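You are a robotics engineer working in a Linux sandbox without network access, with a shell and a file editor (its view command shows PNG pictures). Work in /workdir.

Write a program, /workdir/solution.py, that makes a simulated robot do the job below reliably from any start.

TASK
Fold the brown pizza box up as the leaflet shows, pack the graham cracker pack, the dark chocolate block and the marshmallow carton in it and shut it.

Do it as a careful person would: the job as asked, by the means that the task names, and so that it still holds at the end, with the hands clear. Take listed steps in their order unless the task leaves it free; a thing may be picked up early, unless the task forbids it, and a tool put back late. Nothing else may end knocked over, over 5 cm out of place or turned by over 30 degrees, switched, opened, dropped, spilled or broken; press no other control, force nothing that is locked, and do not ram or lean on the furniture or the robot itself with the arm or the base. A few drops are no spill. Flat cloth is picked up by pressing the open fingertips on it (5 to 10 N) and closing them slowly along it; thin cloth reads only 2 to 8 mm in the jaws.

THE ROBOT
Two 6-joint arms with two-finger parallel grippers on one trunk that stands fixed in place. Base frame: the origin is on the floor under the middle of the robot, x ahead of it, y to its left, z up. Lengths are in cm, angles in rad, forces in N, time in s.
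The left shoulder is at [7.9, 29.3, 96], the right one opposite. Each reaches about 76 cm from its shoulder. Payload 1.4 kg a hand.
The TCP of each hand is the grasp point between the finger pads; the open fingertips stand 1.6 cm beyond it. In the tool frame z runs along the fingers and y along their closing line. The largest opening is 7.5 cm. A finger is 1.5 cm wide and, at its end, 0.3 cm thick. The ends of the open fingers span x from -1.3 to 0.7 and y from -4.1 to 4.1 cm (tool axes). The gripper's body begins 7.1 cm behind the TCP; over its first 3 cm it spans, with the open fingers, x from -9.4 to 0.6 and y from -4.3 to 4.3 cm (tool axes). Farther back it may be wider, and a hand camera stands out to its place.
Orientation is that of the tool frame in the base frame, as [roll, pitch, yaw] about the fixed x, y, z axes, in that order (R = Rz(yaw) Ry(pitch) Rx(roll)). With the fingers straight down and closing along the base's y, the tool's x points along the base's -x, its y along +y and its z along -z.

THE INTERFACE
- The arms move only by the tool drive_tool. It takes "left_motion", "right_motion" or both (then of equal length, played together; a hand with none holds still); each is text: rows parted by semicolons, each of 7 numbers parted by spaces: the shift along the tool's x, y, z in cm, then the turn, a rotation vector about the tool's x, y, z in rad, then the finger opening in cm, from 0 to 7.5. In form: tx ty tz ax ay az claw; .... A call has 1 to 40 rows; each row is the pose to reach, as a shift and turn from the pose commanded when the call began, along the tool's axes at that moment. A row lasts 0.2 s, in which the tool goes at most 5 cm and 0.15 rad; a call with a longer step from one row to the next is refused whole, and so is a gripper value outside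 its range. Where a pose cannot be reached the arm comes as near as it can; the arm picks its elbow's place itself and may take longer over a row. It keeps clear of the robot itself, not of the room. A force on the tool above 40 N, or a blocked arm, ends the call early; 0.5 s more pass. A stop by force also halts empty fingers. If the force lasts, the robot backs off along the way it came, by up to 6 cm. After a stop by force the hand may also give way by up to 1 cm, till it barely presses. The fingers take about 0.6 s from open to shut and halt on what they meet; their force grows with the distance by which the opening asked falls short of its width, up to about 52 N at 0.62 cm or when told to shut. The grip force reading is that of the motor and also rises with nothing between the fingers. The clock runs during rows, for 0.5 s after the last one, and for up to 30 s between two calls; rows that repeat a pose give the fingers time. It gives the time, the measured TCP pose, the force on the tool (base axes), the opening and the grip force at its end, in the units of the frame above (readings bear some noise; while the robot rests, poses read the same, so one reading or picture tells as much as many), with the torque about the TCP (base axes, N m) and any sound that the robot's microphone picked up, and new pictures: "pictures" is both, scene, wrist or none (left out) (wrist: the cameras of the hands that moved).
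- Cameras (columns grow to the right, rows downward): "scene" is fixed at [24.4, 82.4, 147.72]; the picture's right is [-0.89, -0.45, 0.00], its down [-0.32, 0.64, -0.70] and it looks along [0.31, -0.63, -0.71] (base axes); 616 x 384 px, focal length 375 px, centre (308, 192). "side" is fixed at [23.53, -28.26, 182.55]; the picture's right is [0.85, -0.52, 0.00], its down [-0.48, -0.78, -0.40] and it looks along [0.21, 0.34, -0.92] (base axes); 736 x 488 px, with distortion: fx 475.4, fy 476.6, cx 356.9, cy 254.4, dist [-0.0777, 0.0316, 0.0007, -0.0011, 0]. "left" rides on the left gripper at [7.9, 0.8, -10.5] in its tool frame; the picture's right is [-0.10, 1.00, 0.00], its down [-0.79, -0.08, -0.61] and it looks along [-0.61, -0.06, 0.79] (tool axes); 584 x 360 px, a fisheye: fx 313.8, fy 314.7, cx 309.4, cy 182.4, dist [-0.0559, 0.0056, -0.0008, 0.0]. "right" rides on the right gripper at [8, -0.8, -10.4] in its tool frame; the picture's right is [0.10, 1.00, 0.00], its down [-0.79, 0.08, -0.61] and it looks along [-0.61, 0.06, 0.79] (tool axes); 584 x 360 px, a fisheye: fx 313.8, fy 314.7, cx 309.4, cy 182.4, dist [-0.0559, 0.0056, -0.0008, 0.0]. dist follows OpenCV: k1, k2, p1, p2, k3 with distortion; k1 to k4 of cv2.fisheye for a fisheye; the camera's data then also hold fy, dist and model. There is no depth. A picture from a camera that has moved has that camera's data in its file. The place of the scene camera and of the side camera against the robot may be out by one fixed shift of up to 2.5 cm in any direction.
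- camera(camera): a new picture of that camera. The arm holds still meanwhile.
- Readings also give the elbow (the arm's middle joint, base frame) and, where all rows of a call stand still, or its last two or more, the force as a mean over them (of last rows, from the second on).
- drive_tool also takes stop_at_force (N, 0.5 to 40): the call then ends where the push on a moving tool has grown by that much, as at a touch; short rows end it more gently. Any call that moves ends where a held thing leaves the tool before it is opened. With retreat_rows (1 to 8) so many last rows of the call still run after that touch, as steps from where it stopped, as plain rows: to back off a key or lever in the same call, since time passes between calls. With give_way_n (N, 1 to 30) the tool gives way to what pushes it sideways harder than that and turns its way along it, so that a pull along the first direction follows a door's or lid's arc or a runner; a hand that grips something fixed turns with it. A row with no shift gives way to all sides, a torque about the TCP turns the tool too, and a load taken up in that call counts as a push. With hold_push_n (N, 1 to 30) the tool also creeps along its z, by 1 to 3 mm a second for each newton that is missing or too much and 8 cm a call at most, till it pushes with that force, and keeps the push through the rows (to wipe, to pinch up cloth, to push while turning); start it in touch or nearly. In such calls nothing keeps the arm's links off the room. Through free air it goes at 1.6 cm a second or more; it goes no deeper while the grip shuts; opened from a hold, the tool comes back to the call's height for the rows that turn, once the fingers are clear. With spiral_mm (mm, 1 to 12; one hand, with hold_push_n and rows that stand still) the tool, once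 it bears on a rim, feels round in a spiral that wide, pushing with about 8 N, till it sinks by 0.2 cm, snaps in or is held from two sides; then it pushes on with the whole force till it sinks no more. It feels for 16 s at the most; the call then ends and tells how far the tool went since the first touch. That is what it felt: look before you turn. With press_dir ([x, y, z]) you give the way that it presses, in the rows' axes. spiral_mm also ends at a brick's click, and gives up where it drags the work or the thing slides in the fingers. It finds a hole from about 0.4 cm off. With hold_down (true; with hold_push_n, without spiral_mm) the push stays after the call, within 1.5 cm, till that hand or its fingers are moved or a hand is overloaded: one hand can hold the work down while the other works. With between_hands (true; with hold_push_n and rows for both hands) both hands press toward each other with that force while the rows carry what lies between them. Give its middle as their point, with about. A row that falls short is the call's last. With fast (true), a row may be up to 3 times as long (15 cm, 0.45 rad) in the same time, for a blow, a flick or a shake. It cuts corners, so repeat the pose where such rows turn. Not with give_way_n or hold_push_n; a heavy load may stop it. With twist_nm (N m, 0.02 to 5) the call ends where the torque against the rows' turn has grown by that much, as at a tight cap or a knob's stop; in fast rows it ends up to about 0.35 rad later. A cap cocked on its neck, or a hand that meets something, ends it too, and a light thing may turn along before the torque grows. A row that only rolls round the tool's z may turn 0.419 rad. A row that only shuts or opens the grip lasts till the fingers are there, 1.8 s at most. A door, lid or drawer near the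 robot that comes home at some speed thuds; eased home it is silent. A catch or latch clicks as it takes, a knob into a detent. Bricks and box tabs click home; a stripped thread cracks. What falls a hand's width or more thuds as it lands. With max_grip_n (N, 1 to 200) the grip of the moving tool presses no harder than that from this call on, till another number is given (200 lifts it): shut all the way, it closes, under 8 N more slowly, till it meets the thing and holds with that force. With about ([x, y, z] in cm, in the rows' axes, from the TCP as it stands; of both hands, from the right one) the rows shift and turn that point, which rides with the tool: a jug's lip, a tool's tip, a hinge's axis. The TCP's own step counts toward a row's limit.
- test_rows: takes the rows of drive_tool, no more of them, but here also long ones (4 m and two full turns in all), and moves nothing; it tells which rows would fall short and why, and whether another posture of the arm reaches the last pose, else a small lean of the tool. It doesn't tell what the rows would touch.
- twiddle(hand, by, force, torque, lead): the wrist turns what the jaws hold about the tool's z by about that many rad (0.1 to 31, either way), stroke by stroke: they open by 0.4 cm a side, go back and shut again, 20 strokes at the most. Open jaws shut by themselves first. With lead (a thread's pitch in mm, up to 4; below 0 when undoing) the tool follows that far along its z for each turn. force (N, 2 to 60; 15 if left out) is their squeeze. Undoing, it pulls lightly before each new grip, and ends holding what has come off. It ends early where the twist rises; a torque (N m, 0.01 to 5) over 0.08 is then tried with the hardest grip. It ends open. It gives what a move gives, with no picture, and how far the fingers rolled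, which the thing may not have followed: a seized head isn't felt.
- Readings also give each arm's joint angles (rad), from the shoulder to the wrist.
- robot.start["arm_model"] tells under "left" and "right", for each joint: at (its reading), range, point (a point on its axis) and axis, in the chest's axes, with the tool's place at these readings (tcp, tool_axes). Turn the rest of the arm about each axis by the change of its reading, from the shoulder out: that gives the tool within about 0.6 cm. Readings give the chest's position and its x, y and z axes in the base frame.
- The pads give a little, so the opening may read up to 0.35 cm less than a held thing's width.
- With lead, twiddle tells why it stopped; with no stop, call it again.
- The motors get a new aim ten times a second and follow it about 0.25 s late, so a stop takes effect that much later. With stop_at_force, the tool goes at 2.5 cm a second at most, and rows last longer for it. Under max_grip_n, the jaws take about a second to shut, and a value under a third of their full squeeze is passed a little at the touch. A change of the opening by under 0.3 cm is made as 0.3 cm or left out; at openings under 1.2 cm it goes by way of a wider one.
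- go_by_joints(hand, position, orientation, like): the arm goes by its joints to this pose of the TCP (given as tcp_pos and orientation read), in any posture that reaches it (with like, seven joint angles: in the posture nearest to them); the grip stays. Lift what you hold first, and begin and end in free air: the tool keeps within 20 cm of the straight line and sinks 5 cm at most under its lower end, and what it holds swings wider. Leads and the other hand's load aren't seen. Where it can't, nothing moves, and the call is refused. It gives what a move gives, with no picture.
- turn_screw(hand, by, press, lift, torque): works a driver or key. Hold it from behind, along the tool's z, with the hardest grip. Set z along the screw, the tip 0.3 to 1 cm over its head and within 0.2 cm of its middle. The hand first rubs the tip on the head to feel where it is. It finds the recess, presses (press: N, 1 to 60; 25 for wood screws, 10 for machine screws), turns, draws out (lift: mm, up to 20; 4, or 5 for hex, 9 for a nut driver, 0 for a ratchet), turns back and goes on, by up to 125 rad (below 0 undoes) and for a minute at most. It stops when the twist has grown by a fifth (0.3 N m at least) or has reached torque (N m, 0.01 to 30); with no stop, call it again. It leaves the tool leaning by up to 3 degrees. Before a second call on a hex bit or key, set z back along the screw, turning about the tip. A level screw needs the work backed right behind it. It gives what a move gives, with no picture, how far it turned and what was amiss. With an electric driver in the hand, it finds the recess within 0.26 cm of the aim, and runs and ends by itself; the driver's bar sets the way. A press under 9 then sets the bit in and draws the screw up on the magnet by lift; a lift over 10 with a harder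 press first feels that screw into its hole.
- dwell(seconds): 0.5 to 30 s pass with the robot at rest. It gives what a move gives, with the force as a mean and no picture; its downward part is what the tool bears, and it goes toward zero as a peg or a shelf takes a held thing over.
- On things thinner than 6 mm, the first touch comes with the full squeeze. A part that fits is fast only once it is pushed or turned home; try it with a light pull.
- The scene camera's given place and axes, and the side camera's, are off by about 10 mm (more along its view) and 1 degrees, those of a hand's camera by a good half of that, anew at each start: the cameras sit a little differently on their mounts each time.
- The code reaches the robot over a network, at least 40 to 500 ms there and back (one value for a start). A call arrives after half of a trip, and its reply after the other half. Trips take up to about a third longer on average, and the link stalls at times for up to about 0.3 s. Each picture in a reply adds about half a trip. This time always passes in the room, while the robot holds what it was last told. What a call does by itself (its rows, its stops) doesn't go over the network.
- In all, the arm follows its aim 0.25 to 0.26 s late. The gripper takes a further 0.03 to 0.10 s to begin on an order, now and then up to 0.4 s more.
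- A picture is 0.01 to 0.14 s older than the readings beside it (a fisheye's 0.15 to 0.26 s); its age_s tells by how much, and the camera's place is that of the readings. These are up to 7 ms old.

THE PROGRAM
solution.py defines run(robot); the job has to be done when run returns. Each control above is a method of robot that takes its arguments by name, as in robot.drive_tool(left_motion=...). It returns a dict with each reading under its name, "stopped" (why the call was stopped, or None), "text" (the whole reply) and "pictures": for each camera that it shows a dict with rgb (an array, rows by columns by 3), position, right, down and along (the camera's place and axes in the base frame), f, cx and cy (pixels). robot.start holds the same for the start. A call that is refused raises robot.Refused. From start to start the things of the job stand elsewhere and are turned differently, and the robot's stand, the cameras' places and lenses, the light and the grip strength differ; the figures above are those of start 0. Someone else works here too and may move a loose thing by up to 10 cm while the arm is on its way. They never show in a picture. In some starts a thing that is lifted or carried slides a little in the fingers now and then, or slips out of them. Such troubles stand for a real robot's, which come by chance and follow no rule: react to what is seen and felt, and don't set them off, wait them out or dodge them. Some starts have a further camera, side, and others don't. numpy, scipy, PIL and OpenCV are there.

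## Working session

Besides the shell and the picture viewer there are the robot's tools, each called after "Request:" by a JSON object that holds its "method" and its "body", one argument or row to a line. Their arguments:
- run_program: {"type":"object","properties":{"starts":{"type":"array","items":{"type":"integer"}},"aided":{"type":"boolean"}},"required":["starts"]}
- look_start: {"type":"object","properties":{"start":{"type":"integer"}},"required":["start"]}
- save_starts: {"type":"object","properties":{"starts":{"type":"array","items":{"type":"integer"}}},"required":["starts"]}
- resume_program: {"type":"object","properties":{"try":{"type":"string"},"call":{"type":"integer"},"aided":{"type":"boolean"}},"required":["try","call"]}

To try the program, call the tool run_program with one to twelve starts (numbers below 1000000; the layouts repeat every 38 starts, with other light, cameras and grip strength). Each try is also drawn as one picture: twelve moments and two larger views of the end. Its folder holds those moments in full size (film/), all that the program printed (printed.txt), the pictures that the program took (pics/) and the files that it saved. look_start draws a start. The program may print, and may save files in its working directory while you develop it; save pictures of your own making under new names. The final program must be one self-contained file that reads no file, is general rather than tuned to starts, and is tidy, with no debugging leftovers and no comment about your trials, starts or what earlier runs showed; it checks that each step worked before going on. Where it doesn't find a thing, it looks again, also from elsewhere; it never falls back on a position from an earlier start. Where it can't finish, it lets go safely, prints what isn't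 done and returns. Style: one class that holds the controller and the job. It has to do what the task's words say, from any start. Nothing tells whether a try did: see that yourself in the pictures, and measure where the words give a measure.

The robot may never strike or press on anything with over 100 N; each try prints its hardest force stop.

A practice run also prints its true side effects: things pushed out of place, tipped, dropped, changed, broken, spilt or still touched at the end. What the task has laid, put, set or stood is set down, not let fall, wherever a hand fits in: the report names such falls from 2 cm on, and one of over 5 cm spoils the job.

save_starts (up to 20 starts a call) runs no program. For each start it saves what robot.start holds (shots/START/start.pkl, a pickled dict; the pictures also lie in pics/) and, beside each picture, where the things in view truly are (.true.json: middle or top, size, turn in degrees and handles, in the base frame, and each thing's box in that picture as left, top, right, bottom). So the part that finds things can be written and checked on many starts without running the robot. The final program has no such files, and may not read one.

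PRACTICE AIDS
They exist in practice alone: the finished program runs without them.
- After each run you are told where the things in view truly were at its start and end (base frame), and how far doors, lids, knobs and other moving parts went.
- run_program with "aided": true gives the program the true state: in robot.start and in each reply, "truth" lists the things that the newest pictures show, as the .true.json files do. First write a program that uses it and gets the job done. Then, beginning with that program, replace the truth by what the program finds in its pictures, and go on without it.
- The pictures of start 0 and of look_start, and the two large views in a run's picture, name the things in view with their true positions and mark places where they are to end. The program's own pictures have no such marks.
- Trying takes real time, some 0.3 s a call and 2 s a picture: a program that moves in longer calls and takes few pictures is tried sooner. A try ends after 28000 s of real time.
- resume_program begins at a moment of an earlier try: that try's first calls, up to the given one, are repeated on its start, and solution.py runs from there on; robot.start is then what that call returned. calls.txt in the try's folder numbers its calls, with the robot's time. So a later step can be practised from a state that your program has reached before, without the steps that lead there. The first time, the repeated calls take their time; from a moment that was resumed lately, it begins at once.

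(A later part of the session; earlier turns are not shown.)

```bash
cd /workdir; ls; ls src dev; wc -l src/* dev/*.py; cat src/a_head.py
```

```text
dev
pics
runs
shots
solution.py
src
start0
view
dev:
__pycache__
aid.py
build.sh
cal37.pkl
cam.py
exp.py
exp0.py
full.py
geom.py
kin.py
last.sh
lib.py
mont.py
rect.py
stiff.pkl
summ.py
sweep37.pkl
t1.py
t10.py
t11.py
t12.py
t13.py
t14.py
t15.py
t2.py
t20.py
t21.py
t3.py
t4.py
t5.py
t6.py
t7.py
t8.py
t9.py
vis.py
x37.pkl

src:
a_head.py
c_rig.py
e_fold.py
   261 src/a_head.py
   205 src/c_rig.py
   164 src/e_fold.py
    46 dev/aid.py
    26 dev/cam.py
    50 dev/exp.py
    37 dev/exp0.py
   630 dev/full.py
    19 dev/geom.py
    78 dev/kin.py
   100 dev/lib.py
    14 dev/mont.py
    28 dev/rect.py
    14 dev/summ.py
    10 dev/t1.py
    12 dev/t10.py
    42 dev/t11.py
    53 dev/t12.py
    10 dev/t13.py
    26 dev/t14.py
    22 dev/t15.py
    16 dev/t2.py
     8 dev/t20.py
    18 dev/t21.py
    20 dev/t3.py
    16 dev/t4.py
    29 dev/t5.py
    18 dev/t6.py
    35 dev/t7.py
    37 dev/t8.py
    12 dev/t9.py
   116 dev/vis.py
  2172 total
"""Folds a pizza box from its flat blank, packs three snacks in it and shuts it.

Lengths are in cm, forces in N, creases in degrees. The box's frame has its origin on the table under the
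middle of the base, y toward the lid, x toward the far side and z up.
"""
import cv2
import numpy as np
from scipy.ndimage import map_coordinates
from scipy.spatial.transform import Rotation

# ---------------------------------------------------------------- the robot

HANDS = ('left', 'right')
OTHER = {'left': 'right', 'right': 'left'}
SIGN = {'left': -1, 'right': 1}
CHEST = np.array([6., 0, 96])
UPPER, FORE, WRIST, FLANGE = 26.4, (24.5, 6.0), 7.4, (4.4, 0.0, 16.63)
LOW = np.array([-2.58, -1.54, 0.035, -1.536, 0.035, -2.06])
HIGH = np.array([3.02, 2.06, 3.05, 1.536, 3.107, 2.06])
STIFF = np.array([80., 80, 80, 10, 10, 10])
FLEX = .1
TOOL = np.array([[0., 0, 1], [0, 1, 0], [-1, 0, 0]])
TIP = np.array([-.05, 0, 1.6])
X, Y, Z = np.eye(3)
DOWN = np.diag([1., -1, -1])


def turn(axis, angle):
    """Rotation matrices about a coordinate axis."""
    c, s = np.cos(angle), np.sin(angle)
    i, j = (axis + 1) % 3, (axis + 2) % 3
    R = np.zeros(np.shape(angle) + (3, 3))
    R[..., axis, axis] = 1
    R[..., i, i], R[..., j, j], R[..., j, i], R[..., i, j] = c, c, s, -s
    return R


def rotation(vector):
    vector = np.array(vector, float)
    return Rotation.from_rotvec(vector.reshape(-1, 3)).as_matrix().reshape(vector.shape + (3,))


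def rotvec(R):
    return Rotation.from_matrix(np.reshape(R, (-1, 3, 3))).as_rotvec().reshape(np.shape(R)[:-1])


def apply(R, v):
    return (R @ np.asarray(v, float)[..., None])[..., 0]


def length(v):
    return np.linalg.norm(v, axis=-1)


def unit(v):
    return v / (length(v)[..., None] + 1e-12)


def grid(*values):
    """All combinations of the values, one flat array for each."""
    return [a.ravel().astype(float) for a in np.meshgrid(*values, indexing='ij')]


def leaning(lean, toward, camera):
    """Axes of a hand that points down, its camera at one bearing, and is then leaned toward another."""
    lean, toward, camera = np.radians(np.broadcast_arrays(lean, toward, camera))
    return turn(2, toward) @ turn(1, lean) @ turn(2, camera - toward) @ DOWN


def chain(hand, q):
    """TCP, tool axes, and each joint's origin and axis."""
    s = SIGN[hand]
    R0 = turn(2, s * q[..., 0])
    R1 = R0 @ turn(1, q[..., 1])
    R2 = R1 @ turn(1, q[..., 2] - np.pi / 2)
    R3 = R2 @ turn(1, q[..., 3])
    R = R3 @ turn(2, s * (np.pi / 2 - q[..., 4])) @ turn(0, s * q[..., 5]) @ TOOL
    shoulder = CHEST - 30 * s * Y + 2 * R0[..., 0]
    elbow = shoulder + UPPER * R1[..., 2]
    wrist = elbow + FORE[0] * R2[..., 0] + FORE[1] * R2[..., 2]
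    flange = wrist + WRIST * R3[..., 0]
    origins = np.stack([shoulder - 2 * R0[..., 0], shoulder, elbow, wrist, flange, flange], -2)
    axes = np.stack([s * R0[..., 2], R0[..., 1], R0[..., 1], R0[..., 1], -s * R3[..., 2], s * R[..., 2]], -2)
    return flange + apply(R, FLANGE), R, origins, axes


def inverse(hand, p, R):
    """Joint angles of a pose; beyond the reach, the elbow's angle falls far below its range."""
    s = SIGN[hand]
    w = p - apply(R, FLANGE) - CHEST + 30 * s * Y
    swing = np.arctan2(w[..., 1], w[..., 0])
    M = turn(2, -swing) @ R @ TOOL.T
    pitch = np.arctan2(-M[..., 2, 0], M[..., 0, 0])
    yaw = np.arcsin(np.clip(M[..., 1, 0], -1, 1))
    roll = np.arctan2(-M[..., 1, 2], M[..., 1, 1])
    out = np.hypot(w[..., 0], w[..., 1]) - 2 - WRIST * np.cos(pitch)
    up = w[..., 2] + WRIST * np.sin(pitch)
    fore = np.hypot(*FORE)
    c = (out ** 2 + up ** 2 - UPPER ** 2 - fore ** 2) / (2 * UPPER * fore)
    bend = np.arccos(np.clip(c, -1, 1))
    shoulder = np.arctan2(out, up) - np.arctan2(fore * np.sin(bend), UPPER + fore * np.cos(bend))
    elbow = bend + np.arctan2(FORE[1], FORE[0])
    wrist = pitch - shoulder - elbow + np.pi / 2
    return np.stack([s * swing, shoulder, np.where(c < 1, elbow, -c), wrist, np.pi / 2 - s * yaw, s * roll], -1)


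def slack(q):
    """How far the joints are from their ends; a nearly straight elbow counts as an end."""
    return np.minimum(np.minimum(q - LOW, HIGH - q).min(-1), .5 * (q[..., 2] - .45))


def finger_section(depth):
    """Least x, greatest x and thickness of a finger, so far behind its tip."""
    return -.8 - .78 * depth, .7 + 0 * depth, np.minimum(.3 + .23 * depth, 1.4)


def finger_balls():
    balls = []
    for depth, count in ((.3, 2), (1.2, 3), (2.4, 3), (3.8, 3), (5.4, 4), (7.2, 4)):
        low, high, thick = finger_section(depth)
        r = thick / 2 + .1
        balls += [(x, side * thick / 2, 1.6 - depth, r) for x in np.linspace(low + r, high - r, count) for side in (-1, 1)]
    return np.array(balls)


FINGERS = finger_balls()
PALM = np.array([(x, y, -9, 2.3) for x in (-7.4, -4.4, -1.4) for y in (-2.3, 2.3)]
                + [(-4.4, 0, -13, 3.6), (3.5, 0, -13, 1.6), (8.7, 0, -12.2, 2.6)])
RADII = np.r_[FINGERS[:, 3], PALM[:, 3], [4.6] * 4, [4.3] * 7]
IS_FINGER = np.arange(len(RADII)) < len(FINGERS)
IS_ROOT = np.flatnonzero(FINGERS[:, 2] < -3)


def arm_balls(hand, q, gap):
    """Middles of the balls, with RADII, that wrap the fingers, the hand and the arm."""
    p, R, origins, axes = chain(hand, q)
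    shoulder, elbow, wrist, flange = (origins[..., k, :] for k in range(1, 5))
    ahead = unit(wrist - elbow)
    fore = 25.2 * (ahead - .2 * np.cross(ahead, axes[..., 1, :]))
    links = [shoulder + t * (elbow - shoulder) for t in (.25, .5, .75, 1)] + [wrist - t * fore for t in (0, .2, .4, .6, .8)]
    links += [flange, flange - 5 * SIGN[hand] * axes[..., 4, :]]
    spread = np.r_[np.sign(FINGERS[:, 1]), np.zeros(len(PALM))][:, None] * Y / 2
    local = np.r_[FINGERS, PALM][:, :3] + np.asarray(gap, float)[..., None, None] * spread
    return np.concatenate([p[..., None, :] + local @ np.swapaxes(R, -1, -2), np.stack(links, -2)], -2)


def distance_to_block(points, block):
    middle, R, half = block
    d = np.abs((points - middle) @ R) - half
    return length(np.maximum(d, 0)) + np.minimum(d.max(-1), 0)


TRUNK = [(np.array([0, 0, 87.]), np.eye(3), np.array([16, 45, 2.5])), (np.array([-6, 0, 100.]), np.eye(3), np.array([8, 8, 60.]))]

# ---------------------------------------------------------------- the blank

CARD = .3


def mirrored(outline, x=1, y=1):
    return (np.array(outline) * [x, y])[::x * y]


def rectangle(half_width, start, end):
    return np.array([(-half_width, start), (half_width, start), (half_width, end), (-half_width, end)])


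SIDE = [(8.65, -8.82), (14.15, -8.82), (14.15, 8.82), (8.65, 8.82)]
EAR = [(8.95, 8.82), (14.0, 8.82), (14.0, 12.9), (13.1, 14.7), (8.95, 14.7)]
WING = [(8.17, 15.3), (9.3, 15.75), (10.9, 17.1), (12.2, 18.9), (12.95, 20.6), (12.95, 29.7), (8.17, 31.4)]
# name: parent, the way from its crease to its free edge, the crease's place along that way, outline; all lying flat
PANELS = {
    'base': (None, Y, 0, rectangle(8.65, -9.15, 9.15)),
    'near side': ('base', -X, 8.65, mirrored(SIDE, x=-1)),
    'far side': ('base', X, 8.65, mirrored(SIDE)),
    'near front ear': ('near side', -Y, 8.82, mirrored(EAR, -1, -1)),
    'far front ear': ('far side', -Y, 8.82, mirrored(EAR, y=-1)),
    'near back ear': ('near side', Y, 8.82, mirrored(EAR, x=-1)),
    'far back ear': ('far side', Y, 8.82, mirrored(EAR)),
    'front wall': ('base', -Y, 9.15, rectangle(8.75, -14.66, -9.15)),
    'wall top': ('front wall', -Y, 14.66, rectangle(8.3, -15.34, -14.66)),
    'inner wall': ('wall top', -Y, 15.34, rectangle(8.25, -20.75, -15.34)),
    'back wall': ('base', Y, 9.16, rectangle(8.75, 9.16, 14.67)),
    'lid': ('back wall', Y, 14.67, rectangle(8.3, 14.67, 32)),
    'near wing': ('lid', -X, 8.17, mirrored(WING, x=-1)),
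    'far wing': ('lid', X, 8.17, mirrored(WING)),
    'lid flap': ('lid', Y, 32, np.array([(-7.7, 32), (7.7, 32), (6.6, 36.8), (-6.6, 36.8)]))}


def panel_frames(folds):
    """For each panel, R and t that take a point of its middle plane, as it lay flat, to the box's frame."""
    frames = {}
    for name, (parent, out, crease, _) in PANELS.items():
        if parent is None:
            frames[name] = np.eye(3), CARD / 2 * Z
            continue
        R = rotation(np.cross(out, Z) * np.radians(folds[name]))
        Rp, tp = frames[parent]
        frames[name] = Rp @ R, tp + Rp @ (crease * (out - R @ out))
    return frames


def outside(outline, points):
    """How far points lie outside a convex outline; below zero within it."""
    along = np.roll(outline, -1, 0) - outline
    normals = unit(np.c_[along[:, 1], -along[:, 0]])
    return (points[..., :2] @ normals.T - (outline * normals).sum(1)).max(-1)


def finger_rims(gap, finger, depth):
    """Points on the long edges of both fingers, or of the one on that side, from the middle of the tip."""
    low, high, thick = finger_section(depth)
    return np.concatenate([np.c_[x, side * (gap / 2 + y), 1.6 - depth] for x in (low, high) for y in (0 * thick, thick)
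                           for side in ((finger,) if finger else (-1, 1))]) - TIP - finger * gap / 2 * Y


def just_touching(name, folds, tip, R, gap, away, finger=0):
    """Shifts fingertips along `away` to where the fingers (both, or the one on that side) just touch a panel."""
    rims = finger_rims(gap, finger, np.arange(0, 6, .12))
    Rp, tp = panel_frames(folds)[name]
    shifts = np.arange(4, -2, -.05)
    points = (tip + rims @ R.T + shifts[:, None, None] * away - tp) @ Rp
    hit = ((np.abs(points[..., 2]) < CARD / 2 + .03) & (outside(PANELS[name][3], points) < 0)).any(1)
    return tip + away * (shifts[hit.argmax()] if hit.any() else 0)


class Trouble(Exception):
    """A step that cannot be done as planned."""


LIFT_GAP = 5.
PARKED = np.array([-.45, -.1, 1.75, 1.3, 1.57, -.45])


def pad(gap, finger):
    """The middle of the inner edge of one fingertip, in the tool's frame."""
    return TIP + (np.asarray(finger) * gap / 2)[..., None] * Y


def straddling(out, skew, roll, pitch, finger):
    """Axes of a hand with one finger on the side `out`: turned about the vertical, leaned outward, then toward its camera."""
    bearing = np.arctan2(out[1], out[0]) + np.radians(skew) + finger * np.pi / 2
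    return turn(2, bearing) @ turn(0, finger * np.radians(roll)) @ turn(1, np.radians(pitch)) @ DOWN


def lowest(R, gap=0, finger=0):
    """How far the lowest corner of the shut fingertips, or of one finger, lies under their middle."""
    return -(finger_rims(gap, finger, np.zeros(1)) @ R[2]).min()


def poor_catch(R, out):
    """A cost for a finger's pad that would ride over a flat edge, or hang over it, rather than catch it."""
    rims = np.array([(x, 0, -depth) for depth in (0, 4.) for x in finger_section(depth)[:2]]) @ np.swapaxes(R, -1, -2)
    lead, height = -(rims @ out), rims[..., 2]
    low = height[:, :2].argmin(1)
    rows = np.arange(len(R))
    lead, height = lead - lead[rows, low][:, None], height - height[rows, low][:, None]
    blunt = np.where(height[rows, 1 - low] > .08, lead[rows, 1 - low] - .3 * height[rows, 1 - low], 0)
    overhang = (lead[:, 2:] / np.maximum(height[:, 2:], .1)).max(1)
    return (10 * np.maximum(blunt, 0)) ** 2 + (np.maximum(overhang, 0) / .2) ** 2
```

```bash
cd /workdir; cat src/c_rig.py; cat dev/build.sh; cat dev/last.sh
```

```text
class BoxJob:
    def __init__(self, robot):
        self.robot = robot
        self.readings = dict(robot.start)
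        self.calibration = {hand: np.zeros(18) for hand in HANDS}
        self.box = np.zeros(3)
        self.table = 74.
        self.folds = dict.fromkeys(PANELS, 0.)
        self.things = {}
        self.aim = {}
        self.gap = {hand: min(7.5, self.readings[hand + '_finger_gap']) for hand in HANDS}

    # ------------------------------------------------------------ frames and readings

    def call(self, control, **arguments):
        try:
            reply = getattr(self.robot, control)(**arguments)
        except self.robot.Refused as refusal:
            raise Trouble(f'{control} was refused: {refusal}')
        self.readings.update(reply)
        return reply

    def joints(self, hand):
        return np.delete(self.readings[hand + '_joint angles'], 2)

    def bent(self, hand):
        """The joints' readings, with what the gears give under the load behind the motors."""
        q = self.joints(hand)
        return q - FLEX * (inverse(hand, *self.aim[hand]) - q) if hand in self.aim else q

    def read_pose(self, hand):
        R = Rotation.from_euler('xyz', self.readings[hand + '_orientation']).as_matrix()
        return np.array(self.readings[hand + '_tcp_pos']), R

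    def box_frame(self):
        return np.r_[self.box[:2], self.table], turn(2, self.box[2])

    def mounting(self, hand):
        """R and t from the frame in which an arm is read to the room."""
        errors = self.calibration[hand]
        R = rotation(errors[9:12])
        return R, CHEST - R @ CHEST + errors[6:9]

    def tip(self, hand, at=TIP):
        """Where a point of the hand truly is, and the hand's axes, in the box's frame."""
        p, R = chain(hand, self.bent(hand) + self.calibration[hand][:6])[:2]
        (Rm, tm), (origin, Rb) = self.mounting(hand), self.box_frame()
        return (Rm @ (p + R @ at) + tm - origin) @ Rb, Rb.T @ Rm @ R

    def joints_for(self, hand, tips, R, at=TIP):
        """The readings with which a point of the hand is at these places of the box's frame."""
        (Rm, tm), (origin, Rb) = self.mounting(hand), self.box_frame()
        p = ((tips - apply(R, at)) @ Rb.T + origin - tm) @ Rm
        return inverse(hand, p, Rm.T @ Rb @ R) - self.calibration[hand][:6]

    def pushing(self, hand, q, force, at=TIP):
        """The angles to command for the soft joints to stay at q while a point of the hand pushes with a force."""
        p, R, origins, axes = chain(hand, q)
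        levers = np.cross(axes, (p + apply(R, at))[..., None, :] - origins) / 100
        return q + apply(levers, apply(self.box_frame()[1], force)) * (1 + FLEX) / STIFF

    # ------------------------------------------------------------ planning

    def balls(self, hand, q, gap):
        Rm, tm = self.mounting(hand)
        return (arm_balls(hand, q + self.calibration[hand][:6], gap) @ Rm.T + tm).astype(np.float32)

    def panel_blocks(self, folds):
        origin, Rb = self.box_frame()
        blocks = {}
        for name, (R, t) in panel_frames(folds).items():
            low, high = PANELS[name][3].min(0), PANELS[name][3].max(0)
            middle = R @ np.r_[(low + high) / 2, 0] + t
            if middle[2] > .6:
                blocks[name] = origin + Rb @ middle, Rb @ R, np.r_[high - low, CARD] / 2
        return blocks

    def room(self, balls, folds=None, touching=()):
        """Free space around an arm, less what it should keep; the fingers may touch the table and what is named."""
        above = balls[..., 2] - RADII - self.table - .5
        least = np.minimum(above[..., ~IS_FINGER].min(-1), 2 * above[..., IS_ROOT].min(-1))
        for block in TRUNK:
            least = np.minimum(least, (distance_to_block(balls, block) - RADII)[..., :-11].min(-1) - 1)
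            least = np.minimum(least, (distance_to_block(balls[..., -7:, :], block) - RADII[-7:]).min(-1))
        for name, block in {**self.things, **self.panel_blocks(folds or self.folds)}.items():
            free = distance_to_block(balls, block) - RADII - np.where(IS_FINGER, -.5, .5)
            least = np.minimum(least, (free[..., ~IS_FINGER] if name in touching else free).min(-1))
        return least

    @staticmethod
    def apart(a, b):
        """Free space between the balls of two arms, less what they should keep."""
        squares = (a * a).sum(-1)[..., :, None] + (b * b).sum(-1)[..., None, :] - 2 * a @ np.swapaxes(b, -1, -2)
        keep = RADII + np.where(IS_FINGER, .4, 1)
        return (np.sqrt(np.maximum(squares, 0)) - keep[:, None] - keep).min((-1, -2))

    def postures(self, hand, tips, R, gap, cost=0., states=(None,), touching=(), force=(0, 0, 0), at=TIP, best=60):
        """Ranks ways to hold the hand (first axis) on a path (second axis); gives their numbers, costs and balls."""
        q = self.joints_for(hand, np.asarray(tips, float), R if R.ndim == 4 else R[:, None], at)
        margin = np.minimum(slack(q), slack(self.pushing(hand, q, force, at))).min(1)
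        cost = cost + 4 * np.maximum(0, 1 - margin / .2) ** 2 + np.where(margin < .03, 1e3, 0)
        kept = np.argsort(cost)[:500]
        kept = kept[cost[kept] < 1e3]
        balls = self.balls(hand, q[kept], gap)
        free = np.min([self.room(balls, folds, touching).min(1) for folds in states], 0)
        cost = cost[kept] + self.tightness(free, 2)
        order = np.argsort(cost)
        order = np.r_[order[:best // 2], order[best // 2::6]][:best]
        return kept[order], cost[order], balls[order]

    @staticmethod
    def tightness(free, ample):
        return 4 * np.maximum(0, 1 - free / ample) ** 2 + np.where(free < 0, 20, 0)

    def best_pair(self, first, second):
        """The cheapest two postures of two arms that keep clear of each other."""
        if not len(first[0]) or not len(second[0]):
            return np.inf, None, None
        costs = np.array([cost + second[1] + self.tightness(self.apart(balls[None], second[2][:, -1:]).min(1), 3)
                          for cost, balls in zip(*first[1:])])
        i, j = np.unravel_index(costs.argmin(), costs.shape)
        return costs[i, j], first[0][i], second[0][j]

    def route(self, hand, goal, gap):
        """Joint angles that lead through free air to the goal, or None."""
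        start, other = self.joints(hand), OTHER[hand]
        still = self.balls(other, self.joints(other), self.gap[other])

        def free(q):
            balls = self.balls(hand, q, gap)
            return np.minimum(np.minimum(self.room(balls), self.apart(balls, still)), balls[..., 0, 2] - self.table - 1)

        def line(a, b):
            return np.linspace(a, b, 2 + int(np.abs(b - a).max() / .06))[1:]

        def passes(path):
            near = np.minimum(ends[0] + 4 * length(path - start), ends[1] + 4 * length(path - goal))
            return (free(path) > np.minimum(2, near) - .3).all()

        ends = free(np.array([start, goal]))
        if ends[1] < -.5:
            return None
        if passes(line(start, goal)):
            return line(start, goal)
        chance = np.random.default_rng(0)
        for spread in (.15, .3, .6):
            vias = start + chance.random((300, 1)) * (goal - start) + chance.normal(0, spread, (300, 6))
            vias = vias[(slack(vias) > .05) & (free(vias) > 3)]
            for via in vias[np.argsort(length(vias - start) + length(vias - goal))][:60]:
                path = np.r_[line(start, via), line(via, goal)]
                if passes(path):
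                    return path
        return None

    # ------------------------------------------------------------ moving

    def take_bearing(self, hand):
        """Makes the pose that the arm is commanded to known, by commanding one."""
        p, R = self.read_pose(hand)
        self.call('go_by_joints', hand=hand, position=[float(v) for v in p + .5 * Z], like=self.readings[hand + '_joint angles'],
                  orientation=self.readings[hand + '_orientation'])
        self.aim[hand] = p + .5 * Z, R

    def drive(self, hand, q, gaps, speed, **options):
        """Commands the poses of these joint angles, one after the other, at about `speed` cm a row."""
        (p0, R0), gap0, rows = self.aim.get(hand) or self.read_pose(hand), self.gap[hand], []
        for p, R, gap in zip(*chain(hand, q)[:2], np.broadcast_to(gaps, len(q))):
            swing = rotvec(R0.T @ R)
            count = int(max(length(p - p0) / speed, length(swing) / min(.14, speed / 15), min(4, abs(gap - gap0) / speed / 1.5))) + 1
            rows += [(p0 + t * (p - p0), R0 @ rotation(t * swing), gap and gap0 + t * (gap - gap0)) for t in np.arange(1, count + 1) / count]
            p0, R0, gap0 = p, R, gap
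        for first in range(0, len(rows), 40):
            part = rows[first:first + 40]
            known = hand in self.aim
            p0, R0 = self.aim.pop(hand, None) or self.read_pose(hand)
            text = '; '.join(' '.join(f'{v:.4f}' for v in (*(p - p0) @ R0, *rotvec(R0.T @ R), gap)) for p, R, gap in part)
            reply = self.call('drive_tool', **{hand + '_motion': text}, **options)
            self.gap[hand] = part[-1][2]
            if reply['stopped'] or 'out of reach' in reply['text']:
                raise Trouble(f'the {hand} arm stopped: {reply["stopped"] or "out of reach"}')
            if known:
                self.aim[hand] = part[-1][:2]

    def move(self, hand, tips, R, gap, force=(0, 0, 0), at=TIP, speed=3., **options):
        """Takes a point of the hand through places of the box's frame, pushing there with a force."""
        q = self.joints_for(hand, np.atleast_2d(np.array(tips, float)), R, at)
        if slack(q).min() < -.05:
            raise Trouble(f'the {hand} arm cannot reach')
        self.drive(hand, np.clip(self.pushing(hand, q, force, at), LOW, HIGH), gap, speed, **options)

    def travel(self, hand, goal, gap):
        """Goes through free air to these joint angles; the other arm makes way if it has to."""
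        if hand not in self.aim:
            self.take_bearing(hand)
        path = self.route(hand, goal, max(gap, self.gap[hand]))
        if path is None and length(self.joints(OTHER[hand]) - PARKED) > .2 and length(goal - PARKED) > .01:
            self.park(OTHER[hand])
            path = self.route(hand, goal, max(gap, self.gap[hand]))
        if path is None:
            raise Trouble(f'no free way for the {hand} arm')
        self.drive(hand, path[(len(path) - 1) % 2::2], gap, 4.8)

    def park(self, hand):
        self.travel(hand, PARKED, self.gap[hand])
cd /workdir; cat src/[a-z]_*.py > dev/full.py
d=$(ls -d /workdir/runs/* | tail -1); cut -c1-${1:-190} $d/log.txt; tail -5 $d/printed.txt
```

```bash
cd /workdir; cat src/e_fold.py; cat dev/aid.py; cat solution.py
```

```text
    # ------------------------------------------------------------ folding

    def hover(self, hand, tip, R, gap, at=TIP):
        self.travel(hand, self.joints_for(hand, np.array(tip, float), R, at), gap)

    def holds(self, hand, spots, states):
        """Ways to press a flat panel down at one of these spots."""
        spot, lean, toward, camera = grid(range(len(spots)), (12, 25, 35, 45, 52), range(0, 360, 20), range(0, 360, 30))
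        spots = np.array(spots, float)[spot.astype(int)]
        tips = np.c_[spots[:, :2], np.full(len(spots), CARD)]
        R = leaning(lean, toward, camera)
        path = np.stack([tips + 8 * Z, tips + 4 * Z, tips], 1)
        return tips, R, self.postures(hand, path, R, 0, spots[:, 2] + (lean / 45) ** 2, states, force=np.outer([0, 0, -27], Z))

    def hold_down(self, hand, tip, R, force=20):
        tip = tip + lowest(R) * Z
        self.hover(hand, tip + 8 * Z, R, 0)
        self.move(hand, [tip + Z, tip - .4 * Z], R, 0, speed=2)
        tip[:2] = self.tip(hand)[0][:2]
        self.move(hand, [tip] * 2, R, 0, np.outer([.2, 1], -force * Z), speed=1.5)

    def withdraw(self, hand, height=9):
        tip, R = self.tip(hand)
        self.move(hand, [tip + .8 * Z, np.r_[tip[:2], max(height, tip[2] + 2)]], R, self.gap[hand])

    def plan_start(self, name, width, places):
        """Chooses the hand and posture for squeezing a flat flap off the table; gives the cost and the choice."""
        _, out, crease, _ = PANELS[name]
        place, skew, pitch, finger = grid(places, range(-20, 21, 10), range(-15, 36, 5), (1, -1))
        R = np.stack([straddling(out, skew, roll, pitch, finger) for roll in (2.5, 2.5, -25)], 1)
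        pivot = (crease + width - 6.7) * out + place[:, None] * np.cross(Z, out) + CARD * Z
        path = np.stack([pivot + 7 * Z, pivot, pivot], 1)
        cost = poor_catch(R[:, 0], out) + (pitch / 20) ** 2 + (skew / 12) ** 2 + ((place - places[0]) / 8) ** 2
        options = []
        for hand in HANDS:
            numbers, costs, _ = self.postures(hand, path, R, 7.5, cost, force=np.outer([0, -28, -28], Z), at=pad(7, -finger)[:, None], best=2)
            options += [(cost, hand, pivot[i], skew[i], pitch[i], finger[i]) for i, cost in zip(numbers[:1], costs)]
        return min(options, key=lambda option: option[0], default=(np.inf,))

    def start_flap(self, name, width, places, force_=None):
        """One finger presses beside the crease, the other squeezes the flap's edge, and the hand rolls it up."""
        cost, hand, pivot, skew, pitch, finger = self.plan_start(name, width, places)
        if force_: skew, pitch = force_
        print(name, 'start %.1f' % cost, hand, pivot, skew, pitch, finger)
        out = PANELS[name][1]
        R = straddling(out, skew, 2.4, pitch, finger)
        inner = pad(7.5, -finger)
        pivot = pivot + lowest(R, 7.5, -finger) * Z
        self.hover(hand, pivot + 7 * Z, R, 7.5, inner)
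        self.move(hand, [pivot + Z, pivot - .3 * Z], R, 7.5, at=inner, speed=2)
        pivot[:2] = self.tip(hand, inner)[0][:2]
        rep = lambda tag, gap: self.rep(hand, tag + ' %.1f' % np.degrees(np.arcsin(-finger * self.tip(hand)[1][2, 1])), pad(gap, -finger))
        rep('land', 7.5)
        self.press(hand, pivot, [R] * 2, 7.5, 7.5, finger, np.outer([-5, -25], Z), [-1, -5])
        self.press(hand, pivot, [R] * 4, 0, 6.7, finger, -27 * Z, -5, max_grip_n=13)
        gap = self.readings[hand + '_finger_gap'] + .2
        rep('shut', gap)
        pivot[:2] = self.tip(hand, pad(gap, -finger))[0][:2]
        rolls = np.array([0, 0, 0, 0, 2, 6, 12, 20, 27, 23, 19.])
        axes = rotation(np.outer(np.radians(rolls), np.cross(out, Z))) @ R
        self.press(hand, pivot, axes[:9], 0, gap, finger, (-28 * Z - np.outer(np.minimum(rolls / 4, 5), out))[:9], [-4, -3, -2, -1, 0, 1.5, 2.5, 3, 3, 2, .5][:9])
        rep('top', gap)
        self.press(hand, pivot, axes[9:], 0, gap, finger, (-28 * Z - np.outer(np.minimum(rolls / 4, 5), out))[9:], [2, .5])
        rep('back', gap)
        self.press(hand, pivot, axes[[-1] * 3], 7.5, 7.5, finger, np.outer([-25, -20, 0], Z), 0, max_grip_n=200)
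        self.move(hand, [pivot + Z, pivot + 7 * Z], axes[-1], 7.5, at=inner)
        self.rep(hand, 'left')

    def press(self, hand, pivot, R, order, gap, finger, force, lift, **options):
        """Presses with one fingertip, at the pivot, while the other, the outer one, lifts."""
        inner, outer = pad(gap, -finger), pad(gap, finger)
        q = self.joints_for(hand, pivot, np.array(R), inner)
        aim = self.pushing(hand, q, force, inner) + self.pushing(hand, q, np.outer(lift, Z), outer) - q
        self.drive(hand, np.clip(aim, LOW, HIGH), order, .8, **options)

    def plan_flap(self, name, width, along, top, spots):
        """Chooses the hands and postures for folding a flat flap over; gives the cost and the choice."""
        _, out, crease, _ = PANELS[name]
        hinge = crease * out + along + CARD / 2 * Z
        arc = [0, 45, 90, top]
        states = [{**self.folds, name: angle} for angle in arc[1:]]
        tips = [hinge + (width + 1.2) * out + 8 * Z] + [hinge + r * (np.cos(a) * out + np.sin(a) * Z)
                                                         for r, a in zip((width + 1.2, width, width - 1.5, width - 1.8), np.radians(arc))]
        forces = np.outer([0, -6, -6, -6, -6], out) + np.outer([0, 0, -2, -2, -6], Z)
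        skew, roll, pitch, finger = grid(range(-30, 31, 10), (-5, 3, 12, 20), range(-20, 46, 5), (1, -1))
        R = straddling(out, skew, roll, pitch, finger)
        cost = poor_catch(R, out) + (pitch / 25) ** 2 + (skew / 25) ** 2 + ((roll - 12) / 12) ** 2
        options = []
        for hand in HANDS:
            places, axes, holding = self.holds(OTHER[hand], spots, states)
            lifting = self.postures(hand, tips, R, LIFT_GAP, cost, touching=[name], force=forces, at=pad(LIFT_GAP, finger)[:, None])
            total, i, j = self.best_pair(lifting, holding)
            if i is not None:
                options.append((total, hand, R[i], finger[i], places[j], axes[j], (skew[i], roll[i], pitch[i])))
        return min(options, key=lambda option: option[0], default=(np.inf,))

    def fold_flap(self, name, width, along, top, spots):
        """Lifts a flat flap by its edge and folds it past upright while the other hand holds its parent down."""
        cost, hand, R, finger, spot, axes, info = self.plan_flap(name, width, along, top, spots)
        print(name, 'cost %.1f' % cost, hand, finger, np.array(info), spot, -axes[:, 2], axes[:, 0])
        _, out, crease, outline = PANELS[name]
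        hinge = crease * out + along + CARD / 2 * Z
        strength = np.ptp(outline @ np.cross(Z, out)[:2]) / 17.6
        gap, at = LIFT_GAP, pad(LIFT_GAP, finger)

        def station(angle, depth, across, up):
            a = np.radians(angle)
            radial, normal = np.cos(a) * out + np.sin(a) * Z, np.cos(a) * Z - np.sin(a) * out
            tip = hinge + width * radial - depth * (Z if angle <= 90 else radial)
            tip[2] += max(0, 1 - angle / 90) * lowest(R, gap, finger)
            tip = just_touching(name, {**self.folds, name: angle}, tip, R, gap, out if angle <= 90 else -normal, finger)
            return tip, up * Z - across * out

        self.hold_down(OTHER[hand], spot, axes, 25)
        first = self.folds[name]
        bite = min(1.5, width * np.sin(np.radians(first)) - .1)
        edge = station(first, bite, 0, 0)[0]
        self.hover(hand, edge + 1.2 * out + 8 * Z, R, gap, at)
        self.move(hand, [edge + 1.2 * out + Z], R, gap, at=at)
        self.move(hand, [edge + 1.2 * out, edge, edge], R, gap, [0 * Z, -1 * out, Z - 4 * out], at, .8)
        self.rep(hand, 'edge', at)
        for a in ((first + 8, bite, 6, 3), (first + 20, bite, 6.5, 2.5), (55, bite, 5.5, 1), (70, 1.5, 5, -1), (80, 2.2, 5.5, -4), (90, 2.2, 5.5, -4), (110, 1.9, 5.5, -4), (top - 15, 1.9, 6, -5), (top, 1.9, 6, -7)):
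            tip, force = station(*a)
            self.move(hand, [tip], R, gap, [force], at, .8)
            self.rep(hand, '%d %s' % (a[0], tip), at)
        self.shot()
        tips, forces = zip(*[station(angle, 1.9, across, up) for angle, across, up in ((top - 15, 4, -3), (top - 35, 2, -1), (top * .6, .5, 0), (top * .5, 0, 0))])
        self.move(hand, tips, R, gap, forces, at, .6)
        self.move(hand, [tips[-1] + .5 * out + Z, tips[-1] + .5 * out + 6 * Z], R, gap, at=at)
        self.withdraw(OTHER[hand])
        self.rep(hand, 'done')

    def shift_box(self, wall, goal):
        """Takes a raised wall by its faces and slides the box to another place."""
        _, out, crease, _ = PANELS[wall]
        along = np.cross(Z, out)
        start, (origin, Rb) = self.box.copy(), self.box_frame()
        spin = turn(2, goal[2] - start[2])
        shift = np.r_[goal[:2] - start[:2], 0] @ Rb
        place, tilt, flip = grid((-4, 0, 4), range(-40, 41, 10), (90, -90))
        bearing = np.degrees(np.arctan2(out[1], out[0]))
        R = leaning(tilt, bearing + 90, bearing + flip)
        tips = crease * out + place[:, None] * along + 3 * Z
        path = np.stack([tips + 7 * Z, tips, tips @ spin.T + shift, tips @ spin.T + shift + 7 * Z], 1)
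        axes = np.stack([R, R, spin @ R, spin @ R], 1)
        options = []
        for hand in HANDS:
            numbers, costs, _ = self.postures(hand, path, axes, 3, (tilt / 40) ** 2 + (place / 8) ** 2, [dict.fromkeys(PANELS, 0.)])
            options += [(cost, hand, i) for i, cost in zip(numbers[:1], costs)]
        cost, hand, i = min(options)
        print('shift', cost, hand, tilt[i], flip[i], place[i])
        self.park(OTHER[hand])
        self.hover(hand, path[i, 0] + .6 * out, R[i], 4.5)
        self.move(hand, [tips[i] + .6 * out], R[i], 4.5)
        self.move(hand, [tips[i]] * 4, R[i], 0, max_grip_n=20)
        self.rep(hand, 'gripped')
        share = np.linspace(0, 1, 5)
        spins = turn(2, share * (goal[2] - start[2]))
        self.move(hand, apply(spins, tips[i]) + share[:, None] * shift + .2 * Z, spins @ R[i], 0, speed=1.5)
        self.rep(hand, 'moved')
        self.box = np.array(goal, float)
        self.move(hand, [tips[i], tips[i] + .6 * out, path[i, 0] + .6 * out], R[i], [2, 4.5, 4.5], max_grip_n=200)
        self.rep(hand, 'left')
import sys,pickle,re
from full import *
import full
np.set_printoptions(precision=2,suppress=True,linewidth=200)
from cam import project as project0
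TN={n:'brown pizza box '+n.replace('near','left').replace('far','right').replace('wing','lid wing') for n in PANELS}
AB={n:''.join(w[0] for w in n.split()) for n in PANELS}
class Aid(BoxJob):
    """start 37 with the stored calibration and the true state"""
    def __init__(s,robot):
        sys.stdout=open('log.txt','w',buffering=1)
        s.T={};s.n=0;s.fr=[]
        if 'left_tcp_pos' not in robot.start or 'right_tcp_pos' not in robot.start: robot.start.update(robot.dwell(seconds=.5))
        BoxJob.__init__(s,robot)
        x=pickle.load(open('/workdir/dev/x37.pkl','rb'))
        for h in HANDS: s.calibration[h]=np.r_[x[h][:6],x[h][12:18],x[h][6:12]]
        s.call('camera',camera='side');s.call('camera',camera='scene');s.sync()
        s.things['leaflet']=(np.array([75,3,87.]),np.eye(3),np.array([10,22,13.]))
    def call(s,control,**a):
        r=BoxJob.call(s,control,**a)
        for ln in r['text'].split('\n'):
            if not re.match(r'(time_s|(left|right)_(tcp|ori|wrist|moment|finger|gripper|joint|elbow)|chest|(left|right) joints allow|truth|taken|(left|right)_mean)',ln) and ln.strip(): print('   >>',ln[:300])
        for t in (r.get('truth') or []): s.T[t['name']]=t
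        return r
    def sync(s):
        t=s.T['brown pizza box'];s.box=np.r_[t['centre'][:2],np.radians(t['yaw'])]
        for n in PANELS:
            if TN[n] in s.T: s.folds[n]=s.T[TN[n]]['now']
        for n in('graham cracker pack','dark chocolate block','marshmallow carton'):
            if n in s.T: t=s.T[n];s.things[n]=(np.array(t['centre']),turn(2,np.radians(t['yaw'])),np.array(t['size'])/2)
    def state(s):
        t=s.T['brown pizza box']
        return '%.1f %.1f y%.0f t%.0f '%(*t['centre'][:2],t['yaw'],t['tilt'])+' '.join(f"{AB[n]}={s.T[TN[n]]['now']:.0f}" for n in PANELS if TN[n] in s.T and abs(s.T[TN[n]]['now'])>.5)
    def rep(s,h,tag='',at=TIP):
        print(h[0],tag,'at',s.tip(h,at)[0].round(1),'F',*np.round(s.readings[h+'_wrist_force']).astype(int),'g%.1f'%s.readings[h+'_finger_gap'],'|',s.state())
    def drive(s,h,q,*a,**k):
        try: BoxJob.drive(s,h,q,*a,**k)
        except Trouble: s.rep(h,'STOP');print('q left',q[-1]-s.joints(h));raise
    def shot(s,c='side',r=110,at=(0,0,4)):
        cam=s.call('camera',camera=c)['pictures'][c];s.n+=1
        if c in HANDS: cv2.imwrite('o%02d.png'%s.n,cam['rgb'][...,::-1]);return
        o,Rb=s.box_frame();u,v=project0(cam,o+Rb@np.array(at,float)).astype(int);im=np.pad(cam['rgb'],((200,200),(200,200),(0,0)))
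        w=int(r*584/360);cv2.imwrite('o%02d.png'%s.n,cv2.resize(im[v+200-r:v+200+r,u+200-w:u+200+w],(584,360),interpolation=cv2.INTER_CUBIC)[...,::-1])

class Fake:
    def __init__(s): s.start=pickle.load(open('/workdir/shots/37/start.pkl','rb'))
import sys
sys.path.insert(0,'/workdir/dev')
from aid import *
def run(robot):
    b=Aid(robot);h='right';b.park('left')
    def lag():
        p,R=b.read_pose(h);pa,Ra=b.aim[h];return '%.1f cm %.2f rad'%(length(p-pa),length(rotvec(R.T@Ra))),(inverse(h,pa,Ra)-b.joints(h)).round(2),b.readings[h+'_wrist_force']
    for tip,R,Fs in ((np.array([6,0,.6]),leaning(35,-100,-120),(10,16,19,22,25,28,31)),(np.array([-10,-5,.6]),leaning(45,-100,-100),(10,16,20,24,28,32,35))):
        b.hover(h,tip+7*Z,R,0);b.move(h,[tip-.3*Z],R,0)
        try:
            for F in Fs: b.move(h,[tip],R,0,[-F*Z],speed=1.5);print(F,*lag())
        except Trouble: b.aim[h]=b.read_pose(h)
        b.move(h,[tip+7*Z],R,0)
```

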